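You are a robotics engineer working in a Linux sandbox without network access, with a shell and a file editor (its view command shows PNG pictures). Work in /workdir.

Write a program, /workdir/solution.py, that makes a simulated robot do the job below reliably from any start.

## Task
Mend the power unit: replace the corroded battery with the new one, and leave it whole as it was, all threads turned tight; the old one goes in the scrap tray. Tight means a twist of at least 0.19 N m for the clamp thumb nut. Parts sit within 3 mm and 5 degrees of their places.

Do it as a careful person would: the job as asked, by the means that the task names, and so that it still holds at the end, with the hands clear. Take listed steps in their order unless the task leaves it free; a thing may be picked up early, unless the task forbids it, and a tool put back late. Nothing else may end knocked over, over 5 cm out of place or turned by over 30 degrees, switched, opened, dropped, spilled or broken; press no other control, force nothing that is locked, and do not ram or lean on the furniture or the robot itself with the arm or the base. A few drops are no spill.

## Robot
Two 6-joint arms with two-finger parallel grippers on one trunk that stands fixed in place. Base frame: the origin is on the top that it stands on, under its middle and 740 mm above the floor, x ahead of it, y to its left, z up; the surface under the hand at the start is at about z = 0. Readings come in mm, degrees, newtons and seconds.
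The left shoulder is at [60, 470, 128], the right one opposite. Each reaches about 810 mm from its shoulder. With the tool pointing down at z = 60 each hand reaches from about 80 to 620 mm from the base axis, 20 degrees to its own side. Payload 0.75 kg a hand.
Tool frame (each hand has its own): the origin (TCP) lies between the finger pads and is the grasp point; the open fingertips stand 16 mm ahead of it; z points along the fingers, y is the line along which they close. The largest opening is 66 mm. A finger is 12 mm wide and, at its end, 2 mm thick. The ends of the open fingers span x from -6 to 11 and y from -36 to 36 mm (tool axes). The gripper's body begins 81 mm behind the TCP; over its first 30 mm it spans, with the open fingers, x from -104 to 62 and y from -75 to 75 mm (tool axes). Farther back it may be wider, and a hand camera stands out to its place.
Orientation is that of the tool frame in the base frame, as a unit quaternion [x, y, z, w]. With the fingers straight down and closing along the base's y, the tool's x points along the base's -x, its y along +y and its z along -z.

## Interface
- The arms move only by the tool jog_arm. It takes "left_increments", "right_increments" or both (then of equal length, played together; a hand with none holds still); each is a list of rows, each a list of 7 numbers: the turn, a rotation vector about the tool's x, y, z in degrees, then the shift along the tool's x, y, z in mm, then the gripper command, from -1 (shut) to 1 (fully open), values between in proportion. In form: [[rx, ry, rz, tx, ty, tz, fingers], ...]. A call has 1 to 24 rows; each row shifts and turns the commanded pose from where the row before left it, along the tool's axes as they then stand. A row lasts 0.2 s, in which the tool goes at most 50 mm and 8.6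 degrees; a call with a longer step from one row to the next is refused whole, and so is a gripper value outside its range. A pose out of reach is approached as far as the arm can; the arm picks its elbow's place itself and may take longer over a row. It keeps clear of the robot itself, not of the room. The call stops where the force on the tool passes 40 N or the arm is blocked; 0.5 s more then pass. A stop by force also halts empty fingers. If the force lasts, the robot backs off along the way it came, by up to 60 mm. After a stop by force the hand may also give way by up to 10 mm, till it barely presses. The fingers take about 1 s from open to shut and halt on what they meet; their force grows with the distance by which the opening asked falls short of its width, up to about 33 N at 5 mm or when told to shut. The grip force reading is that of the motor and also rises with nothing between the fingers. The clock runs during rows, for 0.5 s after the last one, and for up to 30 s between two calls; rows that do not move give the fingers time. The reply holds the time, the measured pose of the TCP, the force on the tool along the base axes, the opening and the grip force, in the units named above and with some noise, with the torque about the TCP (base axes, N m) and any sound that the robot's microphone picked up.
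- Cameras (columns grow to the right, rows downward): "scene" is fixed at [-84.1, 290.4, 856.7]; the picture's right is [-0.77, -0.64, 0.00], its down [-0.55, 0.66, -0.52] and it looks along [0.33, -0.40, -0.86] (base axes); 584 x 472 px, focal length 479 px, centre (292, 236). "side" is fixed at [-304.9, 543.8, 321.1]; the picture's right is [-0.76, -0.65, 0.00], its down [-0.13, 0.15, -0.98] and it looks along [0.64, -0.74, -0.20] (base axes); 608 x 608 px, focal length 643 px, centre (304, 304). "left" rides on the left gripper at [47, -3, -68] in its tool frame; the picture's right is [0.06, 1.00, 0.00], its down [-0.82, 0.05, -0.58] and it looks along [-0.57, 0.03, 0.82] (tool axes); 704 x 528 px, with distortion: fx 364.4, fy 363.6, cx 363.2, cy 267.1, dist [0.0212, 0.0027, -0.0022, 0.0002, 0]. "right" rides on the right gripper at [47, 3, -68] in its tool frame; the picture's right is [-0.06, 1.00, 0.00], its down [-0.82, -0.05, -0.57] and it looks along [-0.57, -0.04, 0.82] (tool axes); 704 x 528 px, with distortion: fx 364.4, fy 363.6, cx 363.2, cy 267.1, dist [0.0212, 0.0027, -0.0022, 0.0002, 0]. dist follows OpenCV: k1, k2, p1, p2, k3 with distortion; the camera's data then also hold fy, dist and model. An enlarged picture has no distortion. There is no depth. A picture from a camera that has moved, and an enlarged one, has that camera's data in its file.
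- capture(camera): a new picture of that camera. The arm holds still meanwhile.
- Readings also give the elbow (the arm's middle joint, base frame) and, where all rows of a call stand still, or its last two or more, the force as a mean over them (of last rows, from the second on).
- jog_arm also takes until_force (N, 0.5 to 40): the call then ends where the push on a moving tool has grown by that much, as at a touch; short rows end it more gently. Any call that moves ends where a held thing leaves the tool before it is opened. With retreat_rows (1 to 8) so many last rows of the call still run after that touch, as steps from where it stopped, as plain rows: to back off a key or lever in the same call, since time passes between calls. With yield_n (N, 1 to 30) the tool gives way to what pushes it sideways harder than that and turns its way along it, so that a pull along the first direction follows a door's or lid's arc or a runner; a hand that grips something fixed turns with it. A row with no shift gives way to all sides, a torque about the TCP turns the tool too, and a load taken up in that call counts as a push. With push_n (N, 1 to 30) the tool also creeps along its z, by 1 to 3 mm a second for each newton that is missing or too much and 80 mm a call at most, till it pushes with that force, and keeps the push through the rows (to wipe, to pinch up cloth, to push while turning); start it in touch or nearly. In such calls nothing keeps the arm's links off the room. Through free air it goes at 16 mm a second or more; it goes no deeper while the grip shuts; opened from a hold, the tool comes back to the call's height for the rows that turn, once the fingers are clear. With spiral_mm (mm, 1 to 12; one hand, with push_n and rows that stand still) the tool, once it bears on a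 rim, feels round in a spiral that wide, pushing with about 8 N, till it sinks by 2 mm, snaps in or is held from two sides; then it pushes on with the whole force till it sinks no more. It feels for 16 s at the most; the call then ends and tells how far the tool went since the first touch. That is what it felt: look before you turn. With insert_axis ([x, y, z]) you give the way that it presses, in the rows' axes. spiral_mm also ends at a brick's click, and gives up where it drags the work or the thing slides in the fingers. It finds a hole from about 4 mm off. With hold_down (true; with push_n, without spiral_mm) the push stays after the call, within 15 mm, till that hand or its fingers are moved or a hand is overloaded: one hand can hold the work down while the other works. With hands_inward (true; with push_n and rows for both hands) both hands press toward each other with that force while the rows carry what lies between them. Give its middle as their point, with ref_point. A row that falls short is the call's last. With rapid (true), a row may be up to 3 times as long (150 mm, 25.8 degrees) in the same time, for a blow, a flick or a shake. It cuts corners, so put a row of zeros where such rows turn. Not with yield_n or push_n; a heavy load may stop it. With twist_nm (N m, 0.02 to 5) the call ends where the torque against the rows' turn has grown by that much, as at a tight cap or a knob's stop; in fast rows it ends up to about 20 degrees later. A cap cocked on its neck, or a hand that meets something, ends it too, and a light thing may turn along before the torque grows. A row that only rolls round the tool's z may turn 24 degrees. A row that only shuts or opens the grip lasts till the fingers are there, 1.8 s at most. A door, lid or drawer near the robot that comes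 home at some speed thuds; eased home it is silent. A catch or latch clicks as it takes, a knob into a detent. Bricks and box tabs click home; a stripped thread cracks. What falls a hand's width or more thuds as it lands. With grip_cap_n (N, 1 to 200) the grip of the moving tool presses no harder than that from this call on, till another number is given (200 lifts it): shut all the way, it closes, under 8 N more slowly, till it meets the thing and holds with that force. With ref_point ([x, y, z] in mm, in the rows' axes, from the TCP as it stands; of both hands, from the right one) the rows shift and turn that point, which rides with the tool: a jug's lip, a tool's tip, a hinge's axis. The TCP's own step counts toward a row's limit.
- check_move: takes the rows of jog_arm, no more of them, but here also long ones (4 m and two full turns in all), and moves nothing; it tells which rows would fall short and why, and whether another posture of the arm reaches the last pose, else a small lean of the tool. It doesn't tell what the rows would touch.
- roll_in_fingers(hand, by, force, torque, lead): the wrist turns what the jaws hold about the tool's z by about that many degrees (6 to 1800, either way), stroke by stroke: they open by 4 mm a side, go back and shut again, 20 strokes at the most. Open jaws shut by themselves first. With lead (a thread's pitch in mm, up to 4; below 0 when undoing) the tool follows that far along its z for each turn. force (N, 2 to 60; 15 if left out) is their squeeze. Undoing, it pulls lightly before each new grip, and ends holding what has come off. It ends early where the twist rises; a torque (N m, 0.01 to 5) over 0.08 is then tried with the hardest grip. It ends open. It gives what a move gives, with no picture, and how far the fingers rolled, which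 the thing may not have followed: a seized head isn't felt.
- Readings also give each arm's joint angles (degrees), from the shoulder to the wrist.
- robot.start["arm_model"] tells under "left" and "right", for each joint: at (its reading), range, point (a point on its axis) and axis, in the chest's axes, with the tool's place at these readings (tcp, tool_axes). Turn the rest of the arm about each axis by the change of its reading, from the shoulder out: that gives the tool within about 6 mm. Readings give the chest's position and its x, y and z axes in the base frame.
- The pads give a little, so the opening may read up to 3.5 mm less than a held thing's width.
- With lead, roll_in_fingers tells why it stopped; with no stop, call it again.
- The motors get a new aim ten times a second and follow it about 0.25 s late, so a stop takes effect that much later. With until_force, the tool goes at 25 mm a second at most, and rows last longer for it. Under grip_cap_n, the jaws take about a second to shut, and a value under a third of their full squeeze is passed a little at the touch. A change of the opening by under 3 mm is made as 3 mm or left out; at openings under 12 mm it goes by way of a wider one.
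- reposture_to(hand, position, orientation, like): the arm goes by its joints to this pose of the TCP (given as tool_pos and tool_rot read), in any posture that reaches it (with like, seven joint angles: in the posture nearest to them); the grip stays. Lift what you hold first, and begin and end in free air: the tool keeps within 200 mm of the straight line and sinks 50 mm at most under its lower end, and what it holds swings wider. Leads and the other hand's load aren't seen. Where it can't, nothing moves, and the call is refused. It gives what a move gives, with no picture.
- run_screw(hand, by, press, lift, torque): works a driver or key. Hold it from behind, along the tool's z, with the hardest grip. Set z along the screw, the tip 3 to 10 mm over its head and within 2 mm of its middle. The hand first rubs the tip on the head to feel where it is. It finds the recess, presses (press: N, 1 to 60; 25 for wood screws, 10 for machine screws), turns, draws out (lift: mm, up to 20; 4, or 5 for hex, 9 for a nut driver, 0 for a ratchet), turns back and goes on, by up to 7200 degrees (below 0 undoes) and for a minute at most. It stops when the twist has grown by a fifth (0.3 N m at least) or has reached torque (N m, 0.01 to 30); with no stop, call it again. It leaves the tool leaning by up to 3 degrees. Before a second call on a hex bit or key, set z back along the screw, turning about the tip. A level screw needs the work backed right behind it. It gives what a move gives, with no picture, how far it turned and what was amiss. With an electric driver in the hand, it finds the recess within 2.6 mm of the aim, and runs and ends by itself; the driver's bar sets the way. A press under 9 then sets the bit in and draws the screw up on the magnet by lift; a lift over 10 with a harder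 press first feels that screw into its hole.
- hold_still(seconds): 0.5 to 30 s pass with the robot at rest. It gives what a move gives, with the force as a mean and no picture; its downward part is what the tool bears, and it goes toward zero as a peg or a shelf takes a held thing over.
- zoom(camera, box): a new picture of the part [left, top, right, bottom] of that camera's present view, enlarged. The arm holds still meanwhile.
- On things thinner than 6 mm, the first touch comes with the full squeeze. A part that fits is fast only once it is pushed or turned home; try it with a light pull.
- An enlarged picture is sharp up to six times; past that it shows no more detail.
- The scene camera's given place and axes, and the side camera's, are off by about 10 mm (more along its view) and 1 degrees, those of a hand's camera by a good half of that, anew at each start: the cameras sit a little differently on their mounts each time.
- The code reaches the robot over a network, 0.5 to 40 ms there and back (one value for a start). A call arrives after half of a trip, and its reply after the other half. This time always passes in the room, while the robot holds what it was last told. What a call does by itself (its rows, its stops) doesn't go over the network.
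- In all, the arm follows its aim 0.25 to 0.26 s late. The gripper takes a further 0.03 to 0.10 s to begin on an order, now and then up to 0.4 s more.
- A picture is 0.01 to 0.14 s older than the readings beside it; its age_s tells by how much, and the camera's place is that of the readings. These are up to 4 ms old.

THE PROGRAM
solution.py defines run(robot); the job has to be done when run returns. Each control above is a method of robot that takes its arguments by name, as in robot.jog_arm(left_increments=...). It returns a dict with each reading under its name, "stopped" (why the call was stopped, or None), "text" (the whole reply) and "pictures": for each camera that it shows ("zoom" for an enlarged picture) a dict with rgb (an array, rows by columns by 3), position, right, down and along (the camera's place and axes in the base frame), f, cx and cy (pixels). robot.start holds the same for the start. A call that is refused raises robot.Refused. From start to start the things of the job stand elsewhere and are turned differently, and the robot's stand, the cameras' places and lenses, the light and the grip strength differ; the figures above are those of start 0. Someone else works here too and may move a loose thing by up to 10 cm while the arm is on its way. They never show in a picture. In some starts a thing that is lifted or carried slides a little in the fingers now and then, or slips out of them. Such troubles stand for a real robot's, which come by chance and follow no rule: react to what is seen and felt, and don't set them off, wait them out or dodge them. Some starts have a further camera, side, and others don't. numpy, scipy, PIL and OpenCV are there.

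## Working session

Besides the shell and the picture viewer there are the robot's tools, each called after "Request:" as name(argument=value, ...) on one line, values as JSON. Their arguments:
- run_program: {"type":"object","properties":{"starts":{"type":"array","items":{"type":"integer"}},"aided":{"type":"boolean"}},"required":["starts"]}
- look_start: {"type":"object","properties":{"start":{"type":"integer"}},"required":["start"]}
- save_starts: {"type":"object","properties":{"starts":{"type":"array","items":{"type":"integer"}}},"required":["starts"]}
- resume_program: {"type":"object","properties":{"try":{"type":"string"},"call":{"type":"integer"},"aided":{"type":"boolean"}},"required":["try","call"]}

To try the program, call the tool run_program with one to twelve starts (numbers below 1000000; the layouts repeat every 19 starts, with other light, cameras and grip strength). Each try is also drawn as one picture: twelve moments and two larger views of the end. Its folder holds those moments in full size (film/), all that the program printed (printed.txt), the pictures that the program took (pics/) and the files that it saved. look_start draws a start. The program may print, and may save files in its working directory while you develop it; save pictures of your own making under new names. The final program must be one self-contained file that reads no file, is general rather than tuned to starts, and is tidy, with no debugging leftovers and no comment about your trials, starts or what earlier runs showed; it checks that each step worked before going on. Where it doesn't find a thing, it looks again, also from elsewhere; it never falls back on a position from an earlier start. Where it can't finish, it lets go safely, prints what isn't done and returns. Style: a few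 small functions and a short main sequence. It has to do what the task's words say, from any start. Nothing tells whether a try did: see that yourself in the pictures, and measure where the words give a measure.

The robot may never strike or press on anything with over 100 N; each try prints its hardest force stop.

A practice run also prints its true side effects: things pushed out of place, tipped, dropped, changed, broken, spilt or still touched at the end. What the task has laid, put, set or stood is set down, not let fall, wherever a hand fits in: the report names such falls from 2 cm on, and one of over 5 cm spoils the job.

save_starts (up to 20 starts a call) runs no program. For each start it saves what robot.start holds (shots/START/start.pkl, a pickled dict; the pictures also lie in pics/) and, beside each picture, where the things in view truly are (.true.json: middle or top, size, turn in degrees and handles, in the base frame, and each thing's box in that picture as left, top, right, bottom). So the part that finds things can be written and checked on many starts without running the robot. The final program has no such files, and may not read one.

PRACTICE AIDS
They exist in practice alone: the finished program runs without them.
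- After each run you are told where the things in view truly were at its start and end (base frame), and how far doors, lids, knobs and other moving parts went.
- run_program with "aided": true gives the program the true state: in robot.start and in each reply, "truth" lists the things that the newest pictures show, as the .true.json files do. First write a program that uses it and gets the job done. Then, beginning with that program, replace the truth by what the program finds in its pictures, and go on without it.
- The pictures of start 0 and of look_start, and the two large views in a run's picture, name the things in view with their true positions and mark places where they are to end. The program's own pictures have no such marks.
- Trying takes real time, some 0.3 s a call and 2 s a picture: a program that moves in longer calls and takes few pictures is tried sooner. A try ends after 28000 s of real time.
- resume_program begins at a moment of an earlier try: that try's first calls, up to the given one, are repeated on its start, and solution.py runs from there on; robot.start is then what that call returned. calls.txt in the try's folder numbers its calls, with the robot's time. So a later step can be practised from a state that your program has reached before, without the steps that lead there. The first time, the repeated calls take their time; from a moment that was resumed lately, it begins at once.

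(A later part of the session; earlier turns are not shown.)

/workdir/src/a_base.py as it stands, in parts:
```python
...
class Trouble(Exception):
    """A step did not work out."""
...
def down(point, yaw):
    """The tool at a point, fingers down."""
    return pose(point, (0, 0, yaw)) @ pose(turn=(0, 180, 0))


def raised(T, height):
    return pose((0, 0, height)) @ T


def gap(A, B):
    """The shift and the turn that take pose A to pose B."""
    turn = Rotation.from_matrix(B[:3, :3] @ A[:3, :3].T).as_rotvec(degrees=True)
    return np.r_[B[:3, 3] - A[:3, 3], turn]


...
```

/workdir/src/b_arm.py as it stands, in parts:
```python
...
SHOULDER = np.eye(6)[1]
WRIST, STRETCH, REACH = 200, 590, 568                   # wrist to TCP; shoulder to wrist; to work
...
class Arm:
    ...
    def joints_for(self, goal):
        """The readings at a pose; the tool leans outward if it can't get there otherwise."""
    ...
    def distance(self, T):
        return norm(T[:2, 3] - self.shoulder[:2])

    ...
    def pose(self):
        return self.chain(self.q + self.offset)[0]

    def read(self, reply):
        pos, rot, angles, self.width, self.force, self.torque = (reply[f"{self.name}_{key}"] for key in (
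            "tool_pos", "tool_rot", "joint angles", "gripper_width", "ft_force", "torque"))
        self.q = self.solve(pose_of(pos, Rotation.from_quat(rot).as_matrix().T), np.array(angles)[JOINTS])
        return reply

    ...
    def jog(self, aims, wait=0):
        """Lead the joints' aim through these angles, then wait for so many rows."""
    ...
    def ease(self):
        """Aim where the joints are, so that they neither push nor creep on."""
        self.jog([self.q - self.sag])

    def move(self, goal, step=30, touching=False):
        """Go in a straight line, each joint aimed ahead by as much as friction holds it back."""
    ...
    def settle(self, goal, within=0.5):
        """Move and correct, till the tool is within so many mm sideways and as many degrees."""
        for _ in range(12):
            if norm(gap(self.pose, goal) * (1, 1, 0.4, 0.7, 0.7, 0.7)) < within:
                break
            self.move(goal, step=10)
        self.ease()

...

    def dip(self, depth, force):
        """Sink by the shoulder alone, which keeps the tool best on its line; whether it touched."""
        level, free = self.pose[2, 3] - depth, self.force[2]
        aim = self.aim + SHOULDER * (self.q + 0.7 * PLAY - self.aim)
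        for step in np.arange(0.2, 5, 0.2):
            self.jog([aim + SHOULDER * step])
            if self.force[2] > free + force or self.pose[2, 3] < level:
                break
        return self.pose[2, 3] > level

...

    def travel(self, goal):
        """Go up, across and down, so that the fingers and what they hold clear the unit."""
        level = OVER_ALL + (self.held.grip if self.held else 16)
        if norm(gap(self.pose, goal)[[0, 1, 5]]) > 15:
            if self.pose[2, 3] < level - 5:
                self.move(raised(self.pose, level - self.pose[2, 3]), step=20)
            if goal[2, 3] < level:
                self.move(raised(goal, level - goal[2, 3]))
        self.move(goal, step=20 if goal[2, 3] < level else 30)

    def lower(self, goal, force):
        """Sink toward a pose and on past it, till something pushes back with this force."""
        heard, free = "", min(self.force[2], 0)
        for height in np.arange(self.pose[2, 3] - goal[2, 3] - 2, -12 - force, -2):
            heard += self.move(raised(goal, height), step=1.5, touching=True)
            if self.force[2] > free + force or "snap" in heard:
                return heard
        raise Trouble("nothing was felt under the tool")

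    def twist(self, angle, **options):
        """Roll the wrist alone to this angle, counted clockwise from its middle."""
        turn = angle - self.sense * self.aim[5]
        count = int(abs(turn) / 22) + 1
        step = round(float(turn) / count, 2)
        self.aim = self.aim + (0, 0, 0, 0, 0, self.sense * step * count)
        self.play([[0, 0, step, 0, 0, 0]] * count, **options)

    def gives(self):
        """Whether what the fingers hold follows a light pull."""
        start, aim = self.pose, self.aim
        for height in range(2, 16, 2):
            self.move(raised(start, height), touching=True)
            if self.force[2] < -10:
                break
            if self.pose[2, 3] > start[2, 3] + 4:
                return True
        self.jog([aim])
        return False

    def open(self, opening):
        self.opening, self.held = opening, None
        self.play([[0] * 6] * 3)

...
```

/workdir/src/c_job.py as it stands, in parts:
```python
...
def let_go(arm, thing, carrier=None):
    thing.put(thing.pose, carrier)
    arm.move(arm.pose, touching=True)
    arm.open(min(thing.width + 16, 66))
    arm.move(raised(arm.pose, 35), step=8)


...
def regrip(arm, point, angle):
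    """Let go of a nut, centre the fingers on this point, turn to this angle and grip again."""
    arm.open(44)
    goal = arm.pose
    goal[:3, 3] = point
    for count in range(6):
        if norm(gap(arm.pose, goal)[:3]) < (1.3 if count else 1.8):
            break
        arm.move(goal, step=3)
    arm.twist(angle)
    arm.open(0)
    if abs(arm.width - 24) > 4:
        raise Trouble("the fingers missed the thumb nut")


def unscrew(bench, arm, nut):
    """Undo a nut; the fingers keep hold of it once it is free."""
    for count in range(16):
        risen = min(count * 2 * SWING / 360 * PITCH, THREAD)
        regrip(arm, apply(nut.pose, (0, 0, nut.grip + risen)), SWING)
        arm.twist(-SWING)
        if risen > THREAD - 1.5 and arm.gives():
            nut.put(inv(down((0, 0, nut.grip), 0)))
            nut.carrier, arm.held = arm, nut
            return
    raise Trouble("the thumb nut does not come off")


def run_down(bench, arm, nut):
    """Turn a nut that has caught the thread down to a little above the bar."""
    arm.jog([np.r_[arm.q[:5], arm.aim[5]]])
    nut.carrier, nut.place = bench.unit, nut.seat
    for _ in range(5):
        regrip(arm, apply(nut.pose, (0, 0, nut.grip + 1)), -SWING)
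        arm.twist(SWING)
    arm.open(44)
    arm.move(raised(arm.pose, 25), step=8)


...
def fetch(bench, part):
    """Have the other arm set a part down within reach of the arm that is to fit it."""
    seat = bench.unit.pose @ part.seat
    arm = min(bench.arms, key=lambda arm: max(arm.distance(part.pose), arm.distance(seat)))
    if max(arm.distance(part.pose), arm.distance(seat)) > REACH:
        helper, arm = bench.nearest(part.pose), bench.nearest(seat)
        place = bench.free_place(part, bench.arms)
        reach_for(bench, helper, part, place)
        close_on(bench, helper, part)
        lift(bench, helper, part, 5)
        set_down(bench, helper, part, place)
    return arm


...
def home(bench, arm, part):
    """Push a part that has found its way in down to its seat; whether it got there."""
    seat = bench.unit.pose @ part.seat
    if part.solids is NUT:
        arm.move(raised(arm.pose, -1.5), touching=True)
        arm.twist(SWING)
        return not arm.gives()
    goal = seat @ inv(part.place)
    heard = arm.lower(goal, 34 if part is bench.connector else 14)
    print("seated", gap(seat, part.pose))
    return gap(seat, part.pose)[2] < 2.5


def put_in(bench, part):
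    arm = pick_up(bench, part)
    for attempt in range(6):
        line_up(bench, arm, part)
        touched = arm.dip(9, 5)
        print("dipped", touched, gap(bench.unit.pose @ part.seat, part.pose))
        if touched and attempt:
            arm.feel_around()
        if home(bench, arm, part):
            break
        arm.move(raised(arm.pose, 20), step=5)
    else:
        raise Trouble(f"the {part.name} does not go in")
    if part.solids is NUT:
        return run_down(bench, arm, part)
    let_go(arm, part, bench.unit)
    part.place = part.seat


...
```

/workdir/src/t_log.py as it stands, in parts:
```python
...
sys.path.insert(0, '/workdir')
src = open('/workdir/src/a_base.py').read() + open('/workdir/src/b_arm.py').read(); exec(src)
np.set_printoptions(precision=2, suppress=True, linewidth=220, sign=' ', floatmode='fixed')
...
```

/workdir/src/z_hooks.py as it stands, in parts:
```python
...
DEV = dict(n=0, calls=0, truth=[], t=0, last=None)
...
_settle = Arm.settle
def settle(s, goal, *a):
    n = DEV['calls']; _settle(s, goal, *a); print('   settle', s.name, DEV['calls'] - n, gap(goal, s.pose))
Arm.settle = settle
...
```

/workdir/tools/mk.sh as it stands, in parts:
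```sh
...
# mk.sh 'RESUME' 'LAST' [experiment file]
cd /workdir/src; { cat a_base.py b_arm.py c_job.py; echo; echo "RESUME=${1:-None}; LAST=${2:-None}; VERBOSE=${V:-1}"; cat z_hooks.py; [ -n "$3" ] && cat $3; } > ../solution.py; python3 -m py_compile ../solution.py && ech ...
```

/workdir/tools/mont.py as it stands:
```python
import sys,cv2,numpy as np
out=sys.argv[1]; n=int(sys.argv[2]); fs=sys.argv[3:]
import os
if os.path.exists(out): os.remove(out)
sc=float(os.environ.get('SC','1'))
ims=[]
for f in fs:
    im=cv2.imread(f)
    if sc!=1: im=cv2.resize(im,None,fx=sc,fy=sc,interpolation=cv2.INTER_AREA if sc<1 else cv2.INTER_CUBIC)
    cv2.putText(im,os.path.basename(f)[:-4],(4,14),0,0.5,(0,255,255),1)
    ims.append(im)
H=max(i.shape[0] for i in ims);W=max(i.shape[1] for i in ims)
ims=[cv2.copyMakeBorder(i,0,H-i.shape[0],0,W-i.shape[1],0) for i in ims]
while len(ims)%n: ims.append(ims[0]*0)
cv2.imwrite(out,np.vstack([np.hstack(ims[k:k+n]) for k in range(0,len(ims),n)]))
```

Request:
run_program(starts=[1,2], aided=true)

```text
start 1: the program ran to its end; ended at 354 s after 165 calls; force stops 0; side effects: none; picture: runs/056_start1/film.png
truly, at the start (base frame, mm): new battery middle [435.0, 88.0, 28.0], turned 110.0 degrees; battery clamp bar middle [263.0, -80.0, 64.0], turned -90.0 degrees; clamp thumb nut middle [263.0, -12.0, 75.0], turned -90.0 degrees; clamp thumb nut middle [263.0, -148.0, 75.0], turned -90.0 degrees; battery connector middle [292.0, -80.0, 72.0], turned -90.0 degrees; corroded battery middle [263.0, -80.0, 35.0], turned -90.0 degrees; scrap tray top [301.0, -340.0, 4.0], turned -90.0 degrees; lock power unit middle [291.0, -50.0, 39.0], turned -90.0 degrees; scrap tray middle [301.0, -340.0, 15.0], turned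 -90.0 degrees; leaflet middle [643.0, -8.0, 133.0], turned -89.0 degrees
truly, at the end (base frame, mm): new battery middle [435.0, 88.0, 28.0], turned 110.0 degrees; battery clamp bar middle [263.0, -80.0, 64.0], turned -90.0 degrees; clamp thumb nut middle [263.0, -12.0, 75.0], turned -90.0 degrees; clamp thumb nut middle [263.0, -148.0, 75.0], turned -90.0 degrees; battery connector middle [292.0, -80.0, 72.0], turned -90.0 degrees; corroded battery middle [263.0, -80.0, 35.0], turned -90.0 degrees; scrap tray top [301.0, -340.0, 4.0], turned -90.0 degrees; lock power unit middle [291.0, -50.0, 39.0], turned -90.0 degrees; scrap tray middle [301.0, -340.0, 15.0], turned -90.0 degrees; leaflet middle [643.0, -8.0, 133.0], turned -89.0 degrees
  0.50  0.10] [ 0.30 -0.50  0.30] sag [ 0.17  0.61 -0.16 -0.61 -0.23  0.21] lag [ 0.13  0.97  0.30  0.07  0.18  0.22]
 far [ 0.55  0.31  2.10]
   settle right 4 [ 0.05 -0.09  0.90  0.13  0.10 -0.05]
      drift [ 0.20 -0.40  0.30] [ 0.30 -0.30  0.70] sag [-0.00  0.50  0.04 -0.49 -0.31  0.20] lag [ 0.16  0.96  0.34  0.07  0.10  0.24]
 far [-1.75 -0.48 -0.50]
   settle right 5 [ 0.05  0.02  0.30 -0.11 -0.04 -0.04]
      drift [-0.70 -0.60  0.50] [ 0.10 -0.10  0.80] sag [ 0.10  0.35  0.37 -0.77 -0.71  0.25] lag [ 0.15  0.89  0.33  0.09  0.14  0.26]
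 far [-0.15  0.18  0.30]
   settle right 10 [-0.05  0.18 -0.10  0.00 -0.00 -0.02]
      drift [-0.30  0.20 -0.10] [-0.50 -0.50 -1.10] sag [ 0.05  0.53 -0.20 -0.80 -0.19  0.32] lag [ 0.16  0.89  0.48  0.09  0.29  0.26]
 far [-7.12 -6.57 -6.30]
   settle left 13 [-0.42 -0.77  0.70  0.00 -0.00  0.03]
      drift [ 1.10 -1.50  0.80] [ 0.60 -1.00  1.10] sag [-0.03  0.04  0.57 -0.30 -0.03  0.01] lag [ 0.20  0.84  0.46  0.06  0.15  0.18]
 far [-1.60 -1.38  1.40]
   settle left 13 [-1.10  1.92 -1.50  0.16 -0.01  0.15]
      drift [ 0.00 -0.00  0.30] [ 0.50 -1.50  5.00] sag [ 0.26 -0.03  1.31 -0.64 -0.90  0.21] lag [ 0.13  1.07  0.50  0.06  0.07  0.11]
 far [ 0.51 -0.80  3.20]
   settle left 4 [ 0.31 -0.50 -0.90 -0.11 -0.02  0.03]
      drift [ 0.10  0.70  0.80] [-0.20  0.30  1.50] sag [ 0.13  0.15  0.49 -0.53 -0.37 -0.01] lag [ 0.13  1.08  0.39  0.06  0.17  0.19]
 far [-1.97  1.44  0.40]
   settle left 7 [-0.07  0.44 -0.80  0.36  0.28 -0.07]
      drift [-0.10  0.20 -0.00] [ 0.20  0.00  0.50] sag [ 0.10 -0.02  0.52 -0.44 -0.47  0.14] lag [ 0.17  1.04  0.26  0.08  0.07  0.23]
 far [-1.95  0.57  0.10]
   settle left 6 [-0.05 -0.23  0.40  0.00 -0.00  0.21]
      drift [-0.30 -0.90  0.60] [ 0.00 -1.30  1.20] sag [ 0.32  0.00  0.92 -0.95 -0.32  0.21] lag [ 0.16  0.98  0.32  0.05  0.15  0.18]
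 far [-0.31 -2.66  1.00]
   settle left 9 [-0.21  0.14  0.20 -0.06  0.10  0.12]
      drift [-0.10  0.10  0.00] [ 0.00  0.10 -0.10] sag [ 0.25  0.18  0.30 -0.97 -0.61  0.24] lag [ 0.11  0.93  0.34  0.04  0.10  0.18]
 far [-1.58  0.59  0.70]
   settle left 6 [-0.88 -0.01 -0.60  0.04  0.16 -0.10]
      drift [ 0.60 -0.60 -0.00] [ 0.50 -0.10 -1.40] sag [ 0.12  0.21  0.16 -0.65 -0.22  0.16] lag [ 0.13  0.96  0.33  0.04  0.17  0.18]
 far [-0.63  0.89 -1.30]
   settle left 3 [ 0.47  0.59 -0.30  0.19 -0.17 -0.16]
      drift [-0.30 -0.40  1.00] [ 0.40 -0.30  0.80] sag [ 0.34  0.06  0.34 -0.77 -0.26  0.25] lag [ 0.15  0.99  0.33  0.08  0.16  0.18]

start 2: the program ran to its end; ended at 332 s after 145 calls; force stops 0; side effects: none; picture: runs/056_start2/film.png
truly, at the start (base frame, mm): new battery middle [262.0, 190.0, 28.0], turned 36.0 degrees; battery clamp bar middle [213.0, -80.0, 64.0], turned -90.0 degrees; clamp thumb nut middle [213.0, -12.0, 75.0], turned -90.0 degrees; clamp thumb nut middle [213.0, -148.0, 75.0], turned -90.0 degrees; battery connector middle [242.0, -80.0, 72.0], turned -90.0 degrees; corroded battery middle [213.0, -80.0, 35.0], turned -90.0 degrees; scrap tray top [251.0, -340.0, 4.0], turned -90.0 degrees; lock power unit middle [241.0, -50.0, 39.0], turned -90.0 degrees; leaflet middle [567.0, 17.0, 133.0], turned -85.0 degrees; scrap tray middle [251.0, -340.0, 15.0], turned -90.0 degrees; product box middle [646.0, -570.0, 30.0], turned -93.0 degrees
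truly, at the end (base frame, mm): new battery middle [262.0, 190.0, 28.0], turned 36.0 degrees; battery clamp bar middle [213.0, -80.0, 64.0], turned -90.0 degrees; clamp thumb nut middle [213.0, -12.0, 75.0], turned -90.0 degrees; clamp thumb nut middle [213.0, -148.0, 75.0], turned -90.0 degrees; battery connector middle [242.0, -80.0, 72.0], turned -90.0 degrees; corroded battery middle [213.0, -80.0, 35.0], turned -90.0 degrees; scrap tray top [251.0, -340.0, 4.0], turned -90.0 degrees; lock power unit middle [241.0, -50.0, 39.0], turned -90.0 degrees; scrap tray middle [251.0, -340.0, 15.0], turned -90.0 degrees; leaflet middle [567.0, 17.0, 133.0], turned -85.0 degrees
0 -0.20  0.00] [-0.30  0.60 -0.10] sag [ 0.29  0.82 -0.29 -1.08  0.16  0.66] lag [ 0.17  0.81  0.38  0.11  0.17  0.31]
 far [-1.45  0.71 -0.30]
   settle right 6 [-0.15  0.11  0.60  0.11 -0.02  0.06]
      drift [ 0.40  0.10  0.00] [ 0.30 -0.10  0.10] sag [ 0.42  0.68 -0.16 -1.00 -0.16  0.82] lag [ 0.22  0.78  0.38  0.10  0.17  0.35]
 far [-0.55  0.52 -1.60]
   settle right 3 [ 0.35  0.12 -0.50 -0.06 -0.15 -0.14]
      drift [ 0.20 -0.30  0.20] [ 0.50 -0.30  0.10] sag [ 0.37  0.79 -0.03 -1.00 -0.39  0.58] lag [ 0.13  0.79  0.38  0.10  0.19  0.35]
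 far [-0.05 -1.52 -1.40]
   settle right 3 [ 0.95 -0.02 -0.90 -0.17 -0.32  0.06]
      drift [-0.10 -0.20  0.10] [ 0.00  0.10  0.10] sag [ 0.34  0.94  0.12 -1.03 -0.47  0.56] lag [ 0.13  0.81  0.48  0.10  0.24  0.34]
 far [-6.42 -3.47 -2.80]
   settle left 12 [-0.22 -0.27 -0.10 -0.00 -0.00  0.15]
      drift [ 0.30 -0.90 -0.10] [-0.30 -0.10  0.60] sag [ 0.07 -0.12  0.32 -0.15 -0.19  0.00] lag [ 0.11  0.87  0.28  0.08  0.07  0.19]
 far [ 0.90  0.02 -0.80]
   settle left 5 [-0.20 -0.58 -0.20 -0.24  0.09 -0.02]
      drift [-0.10  0.30 -0.00] [ 0.70  0.20 -1.40] sag [ 0.07 -0.03  0.43 -0.23 -0.33  0.05] lag [ 0.10  0.84  0.28  0.17  0.13  0.12]
 far [-1.89  0.20  0.90]
   settle left 4 [-0.49 -0.00  0.10  0.20  0.16  0.03]
      drift [ 0.10 -0.20 -0.10] [-0.00  0.40 -0.50] sag [ 0.03  0.01  0.16 -0.23 -0.29 -0.02] lag [ 0.12  0.86  0.32  0.17  0.14  0.15]
 far [-0.37  0.14 -5.30]
   settle left 4 [ 0.03  0.24 -0.80  0.16 -0.02  0.09]
      drift [-0.10 -0.10  0.10] [ 0.10 -0.00  0.10] sag [ 0.03  0.18  0.34 -0.23 -0.57  0.05] lag [ 0.12  0.89  0.32  0.17  0.33  0.15]
 far [-1.45  2.57 -2.20]
   settle left 4 [ 0.25  0.07 -0.40  0.01  0.23  0.21]
      drift [ 0.50 -0.70 -0.10] [ 0.30  0.70  0.40] sag [ 0.15  0.07  0.60 -0.51 -0.51  0.05] lag [ 0.11  0.97  0.38  0.18  0.20  0.15]
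 far [-1.21  0.84  0.10]
   settle left 8 [ 0.29  0.64 -0.30  0.16 -0.04 -0.13]
      drift [ 0.70 -0.10  0.10] [ 0.20 -0.20  0.50] sag [ 0.09  0.10  1.01 -0.46 -0.91 -0.08] lag [ 0.12  0.96  0.45  0.12  0.22  0.15]
 far [-1.68  0.89  4.10]
   settle left 2 [-0.38  0.39  1.50 -0.06  0.10  0.00]
      drift [ 0.00 -0.60  0.50] [ 0.30 -1.50  1.40] sag [ 0.14 -0.25  0.99 -0.48 -0.78  0.05] lag [ 0.15  1.04  0.40  0.12  0.11  0.15]
 far [-0.53  0.49 -2.50]
   settle left 13 [-0.03 -1.31  0.20 -0.42 -0.18  0.10]
      drift [-0.30  1.00  0.00] [-0.50  1.40  0.30] sag [ 0.06  0.21  0.97 -0.43 -0.99  0.06] lag [ 0.17  1.03  0.40  0.13  0.19  0.15]
```

```bash
cd /workdir; cat runs/056_start[12]/printed.txt
```

```text
 far [ 1.66  0.14 -3.10]
   settle right 4 [ 0.76 -0.16 -0.60 -0.10  0.06 -0.21]
      drift [-0.40  0.30  0.30] [-1.20  0.10  0.70] sag [ 0.02  0.86 -0.10 -0.39  0.09  0.16] lag [ 0.23  0.96  0.45  0.10  0.22  0.22]
 far [-1.82 -0.72  2.10]
   settle right 5 [-0.42 -0.22  0.00 -0.10  0.13  0.02]
      drift [ 0.20  0.70  0.40] [-0.00  0.40  0.90] sag [ 0.03  0.72 -0.07 -0.38  0.23  0.11] lag [ 0.17  0.92  0.45  0.12  0.19  0.22]
 far [ 0.90  1.10  0.70]
   settle right 4 [-0.70 -0.20 -0.20 -0.25  0.21  0.02]
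      drift [ 0.50  0.80 -0.00] [ 0.30  0.90  0.20] sag [ 0.10  0.62 -0.17 -0.43  0.15  0.19] lag [ 0.19  0.97  0.45  0.12  0.23  0.22]
 far [ 0.22 -0.32 -1.50]
   settle right 4 [-0.08  0.08  0.50 -0.00 -0.00 -0.10]
      drift [ 0.40  0.90  0.20] [-0.20  0.90  0.20] sag [ 0.09  0.62 -0.06 -0.62  0.17  0.18] lag [ 0.15  0.97  0.39  0.11  0.13  0.22]
 far [-0.27  0.99 -0.30]
   settle right 8 [-0.27 -1.11 -0.20 -0.22  0.07 -0.10]
      drift [ 0.40  0.50  0.10] [ 0.30 -0.50  0.30] sag [ 0.17  0.61 -0.16 -0.61 -0.23  0.21] lag [ 0.13  0.97  0.30  0.07  0.18  0.22]
 far [ 0.55  0.31  2.10]
   settle right 4 [ 0.05 -0.09  0.90  0.13  0.10 -0.05]
      drift [ 0.20 -0.40  0.30] [ 0.30 -0.30  0.70] sag [-0.00  0.50  0.04 -0.49 -0.31  0.20] lag [ 0.16  0.96  0.34  0.07  0.10  0.24]
 far [-1.75 -0.48 -0.50]
   settle right 5 [ 0.05  0.02  0.30 -0.11 -0.04 -0.04]
      drift [-0.70 -0.60  0.50] [ 0.10 -0.10  0.80] sag [ 0.10  0.35  0.37 -0.77 -0.71  0.25] lag [ 0.15  0.89  0.33  0.09  0.14  0.26]
 far [-0.15  0.18  0.30]
   settle right 10 [-0.05  0.18 -0.10  0.00 -0.00 -0.02]
      drift [-0.30  0.20 -0.10] [-0.50 -0.50 -1.10] sag [ 0.05  0.53 -0.20 -0.80 -0.19  0.32] lag [ 0.16  0.89  0.48  0.09  0.29  0.26]
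 far [-7.12 -6.57 -6.30]
   settle left 13 [-0.42 -0.77  0.70  0.00 -0.00  0.03]
      drift [ 1.10 -1.50  0.80] [ 0.60 -1.00  1.10] sag [-0.03  0.04  0.57 -0.30 -0.03  0.01] lag [ 0.20  0.84  0.46  0.06  0.15  0.18]
 far [-1.60 -1.38  1.40]
   settle left 13 [-1.10  1.92 -1.50  0.16 -0.01  0.15]
      drift [ 0.00 -0.00  0.30] [ 0.50 -1.50  5.00] sag [ 0.26 -0.03  1.31 -0.64 -0.90  0.21] lag [ 0.13  1.07  0.50  0.06  0.07  0.11]
 far [ 0.51 -0.80  3.20]
   settle left 4 [ 0.31 -0.50 -0.90 -0.11 -0.02  0.03]
      drift [ 0.10  0.70  0.80] [-0.20  0.30  1.50] sag [ 0.13  0.15  0.49 -0.53 -0.37 -0.01] lag [ 0.13  1.08  0.39  0.06  0.17  0.19]
 far [-1.97  1.44  0.40]
   settle left 7 [-0.07  0.44 -0.80  0.36  0.28 -0.07]
      drift [-0.10  0.20 -0.00] [ 0.20  0.00  0.50] sag [ 0.10 -0.02  0.52 -0.44 -0.47  0.14] lag [ 0.17  1.04  0.26  0.08  0.07  0.23]
 far [-1.95  0.57  0.10]
   settle left 6 [-0.05 -0.23  0.40  0.00 -0.00  0.21]
      drift [-0.30 -0.90  0.60] [ 0.00 -1.30  1.20] sag [ 0.32  0.00  0.92 -0.95 -0.32  0.21] lag [ 0.16  0.98  0.32  0.05  0.15  0.18]
 far [-0.31 -2.66  1.00]
   settle left 9 [-0.21  0.14  0.20 -0.06  0.10  0.12]
      drift [-0.10  0.10  0.00] [ 0.00  0.10 -0.10] sag [ 0.25  0.18  0.30 -0.97 -0.61  0.24] lag [ 0.11  0.93  0.34  0.04  0.10  0.18]
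 far [-1.58  0.59  0.70]
   settle left 6 [-0.88 -0.01 -0.60  0.04  0.16 -0.10]
      drift [ 0.60 -0.60 -0.00] [ 0.50 -0.10 -1.40] sag [ 0.12  0.21  0.16 -0.65 -0.22  0.16] lag [ 0.13  0.96  0.33  0.04  0.17  0.18]
 far [-0.63  0.89 -1.30]
   settle left 3 [ 0.47  0.59 -0.30  0.19 -0.17 -0.16]
      drift [-0.30 -0.40  1.00] [ 0.40 -0.30  0.80] sag [ 0.34  0.06  0.34 -0.77 -0.26  0.25] lag [ 0.15  0.99  0.33  0.08  0.16  0.18]
 far [ 0.86  0.04 -5.90]
   settle right 4 [-0.14  0.34  0.00  0.12  0.19 -0.37]
      drift [-0.80  0.50  0.20] [-1.10  0.80  0.50] sag [ 0.13  0.77 -0.23 -0.91  0.37  0.24] lag [ 0.20  0.90  0.37  0.10  0.13  0.26]
 far [-0.22  0.08 -1.10]
   settle right 4 [ 0.48  0.08 -0.30  0.01  0.11 -0.56]
      drift [-0.20 -0.30 -0.10] [-0.50 -0.10 -0.10] sag [ 0.27  0.81 -0.20 -0.92  0.09  0.44] lag [ 0.20  0.89  0.37  0.11  0.22  0.26]
 far [-1.60  0.30  1.90]
   settle right 4 [-0.30 -0.10  0.80 -0.12  0.11 -0.09]
      drift [ 0.10  0.00  0.30] [ 0.20  0.00  0.30] sag [ 0.35  0.73 -0.12 -0.94  0.18  0.52] lag [ 0.15  0.84  0.35  0.10  0.16  0.26]
 far [-0.88  0.38 -2.40]
   settle right 5 [ 0.22 -0.22  0.10  0.00  0.00  0.13]
      drift [ 0.40 -0.30 -0.30] [ 1.00  0.10  0.10] sag [ 0.24  0.79 -0.18 -0.98  0.09  0.71] lag [ 0.11  0.81  0.40  0.11  0.17  0.26]
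 far [-1.77  0.89  0.30]
   settle right 4 [-0.37  0.19 -0.10 -0.00  0.00  0.26]
      drift [ 0.40 -0.20  0.00] [-0.30  0.60 -0.10] sag [ 0.29  0.82 -0.29 -1.08  0.16  0.66] lag [ 0.17  0.81  0.38  0.11  0.17  0.31]
 far [-1.45  0.71 -0.30]
   settle right 6 [-0.15  0.11  0.60  0.11 -0.02  0.06]
      drift [ 0.40  0.10  0.00] [ 0.30 -0.10  0.10] sag [ 0.42  0.68 -0.16 -1.00 -0.16  0.82] lag [ 0.22  0.78  0.38  0.10  0.17  0.35]
 far [-0.55  0.52 -1.60]
   settle right 3 [ 0.35  0.12 -0.50 -0.06 -0.15 -0.14]
      drift [ 0.20 -0.30  0.20] [ 0.50 -0.30  0.10] sag [ 0.37  0.79 -0.03 -1.00 -0.39  0.58] lag [ 0.13  0.79  0.38  0.10  0.19  0.35]
 far [-0.05 -1.52 -1.40]
   settle right 3 [ 0.95 -0.02 -0.90 -0.17 -0.32  0.06]
      drift [-0.10 -0.20  0.10] [ 0.00  0.10  0.10] sag [ 0.34  0.94  0.12 -1.03 -0.47  0.56] lag [ 0.13  0.81  0.48  0.10  0.24  0.34]
 far [-6.42 -3.47 -2.80]
   settle left 12 [-0.22 -0.27 -0.10 -0.00 -0.00  0.15]
      drift [ 0.30 -0.90 -0.10] [-0.30 -0.10  0.60] sag [ 0.07 -0.12  0.32 -0.15 -0.19  0.00] lag [ 0.11  0.87  0.28  0.08  0.07  0.19]
 far [ 0.90  0.02 -0.80]
   settle left 5 [-0.20 -0.58 -0.20 -0.24  0.09 -0.02]
      drift [-0.10  0.30 -0.00] [ 0.70  0.20 -1.40] sag [ 0.07 -0.03  0.43 -0.23 -0.33  0.05] lag [ 0.10  0.84  0.28  0.17  0.13  0.12]
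 far [-1.89  0.20  0.90]
   settle left 4 [-0.49 -0.00  0.10  0.20  0.16  0.03]
      drift [ 0.10 -0.20 -0.10] [-0.00  0.40 -0.50] sag [ 0.03  0.01  0.16 -0.23 -0.29 -0.02] lag [ 0.12  0.86  0.32  0.17  0.14  0.15]
 far [-0.37  0.14 -5.30]
   settle left 4 [ 0.03  0.24 -0.80  0.16 -0.02  0.09]
      drift [-0.10 -0.10  0.10] [ 0.10 -0.00  0.10] sag [ 0.03  0.18  0.34 -0.23 -0.57  0.05] lag [ 0.12  0.89  0.32  0.17  0.33  0.15]
 far [-1.45  2.57 -2.20]
   settle left 4 [ 0.25  0.07 -0.40  0.01  0.23  0.21]
      drift [ 0.50 -0.70 -0.10] [ 0.30  0.70  0.40] sag [ 0.15  0.07  0.60 -0.51 -0.51  0.05] lag [ 0.11  0.97  0.38  0.18  0.20  0.15]
 far [-1.21  0.84  0.10]
   settle left 8 [ 0.29  0.64 -0.30  0.16 -0.04 -0.13]
      drift [ 0.70 -0.10  0.10] [ 0.20 -0.20  0.50] sag [ 0.09  0.10  1.01 -0.46 -0.91 -0.08] lag [ 0.12  0.96  0.45  0.12  0.22  0.15]
 far [-1.68  0.89  4.10]
   settle left 2 [-0.38  0.39  1.50 -0.06  0.10  0.00]
      drift [ 0.00 -0.60  0.50] [ 0.30 -1.50  1.40] sag [ 0.14 -0.25  0.99 -0.48 -0.78  0.05] lag [ 0.15  1.04  0.40  0.12  0.11  0.15]
 far [-0.53  0.49 -2.50]
   settle left 13 [-0.03 -1.31  0.20 -0.42 -0.18  0.10]
      drift [-0.30  1.00  0.00] [-0.50  1.40  0.30] sag [ 0.06  0.21  0.97 -0.43 -0.99  0.06] lag [ 0.17  1.03  0.40  0.13  0.19  0.15]
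```

```bash
cd /workdir/src && python3 - <<'EOF'
b = open('b_arm.py').read()
a, z = b.index('    def dip('), b.index('    def travel(')
b = b[:a] + '''    def dip(self, depth):
        """Sink by the shoulder alone, which keeps the tool best on its line; whether it touched."""
        level, angle = self.pose[2, 3] - depth, np.degrees(depth / self.distance(self.pose))
        self.jog([self.aim + SHOULDER * (self.lag + angle * part) for part in (0.5, 1)], wait=3)
        return self.pose[2, 3] > level + 2

    def feel_around(self):
        """Press down and search in a spiral for the way in."""
        self.ease()
        self.read(self.robot.jog_arm(**{self.name + "_increments": [[0] * 6 + [-1]] * 3},
                                     push_n=8, spiral_mm=3))
        self.aim = self.q

''' + b[z:]
a, z = b.index('    def lower('), b.index('    def twist(')
b = b[:a] + '''    def lower(self, goal, force):
        """Sink toward a pose and on past it, till something pushes back this hard or snaps in."""
        going = np.sign(self.joints_for(raised(goal, -5)) - self.joints_for(goal))
        for height in np.arange(self.pose[2, 3] - goal[2, 3] - 1, -12 - force, -2):
            heard = self.jog([self.joints_for(raised(goal, height)) - self.sag + going * self.lag])
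            if self.force[2] > force or "snap" in heard:
                return heard
        raise Trouble("nothing was felt under the tool")

''' + b[z:]
a, z = b.index('    def gives('), b.index('    def open(')
b = b[:a] + '''    def gives(self):
        """Whether what the fingers hold follows a light pull."""
        self.ease()
        start, aim = self.pose[2, 3], self.aim
        for angle in np.arange(0.5, 3, 0.25):
            self.jog([aim - SHOULDER * angle], wait=1)
            if self.force[2] < -8 or self.pose[2, 3] > start + 3:
                break
        self.ease()
        return self.pose[2, 3] > start + 3

''' + b[z:]
open('b_arm.py', 'w').write(b)

c = open('c_job.py').read()
c = c.replace('''    arm.open(44)
    goal = arm.pose
    goal[:3, 3] = point
    for count in range(6):
        if norm(gap(arm.pose, goal)[:3]) < (1.3 if count else 1.8):
            break
        arm.move(goal, step=3)
    arm.twist(angle)
    arm.open(0)
''', '''    arm.open(44)
    arm.twist(angle)
    arm.settle(down(point, gap(pose(), arm.pose @ pose(turn=(0, 180, 0)))[5]), 1)
    arm.open(0)
''')
c = c.replace('''    arm.jog([np.r_[arm.q[:5], arm.aim[5]]])
''', '')
c = c.replace('''    arm.move(arm.pose, touching=True)
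    arm.open(min''', '''    arm.ease()
    arm.open(min''')
c = c.replace('''        arm.move(raised(arm.pose, -1.5), touching=True)
''', '')
c = c.replace("arm.dip(9, 5)", "arm.dip(9)")
c = c.replace("        arm.feel_around()\n", "        arm.feel_around()\n            arm.dip(1)\n")
c = c.replace("nut.grip + risen", "nut.grip + 1 + risen")
c = c.replace("if max(arm.distance(part.pose), arm.distance(seat)) > REACH:", "if arm.distance(part.pose) > REACH or arm.distance(seat) > REACH - 45:")
open('c_job.py', 'w').write(c)
h = open('z_hooks.py').read()
h = h.replace("_settle(s, goal, *a); print('   settle', s.name, DEV['calls'] - n, gap(goal, s.pose))", "_settle(s, goal, *a); DEV['calls'] - n > 6 and print('   settle', s.name, DEV['calls'] - n, gap(goal, s.pose), s.sag, s.lag)")
open('z_hooks.py', 'w').write(h)
EOF
grep -n "feel_around" -B3 -A3 c_job.py; cd ..; SC=0.8 python3 tools/mont.py /tmp/a.png 2 runs/052_start1/L061.jpg runs/052_start1/L062.jpg runs/052_start1/L056.jpg runs/052_start1/L057.jpg
```

```text
330-        touched = arm.dip(9)
331-        print("dipped", touched, gap(bench.unit.pose @ part.seat, part.pose))
332-        if touched and attempt:
333:            arm.feel_around()
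334-            arm.dip(1)
335-        if home(bench, arm, part):
336-            break
```

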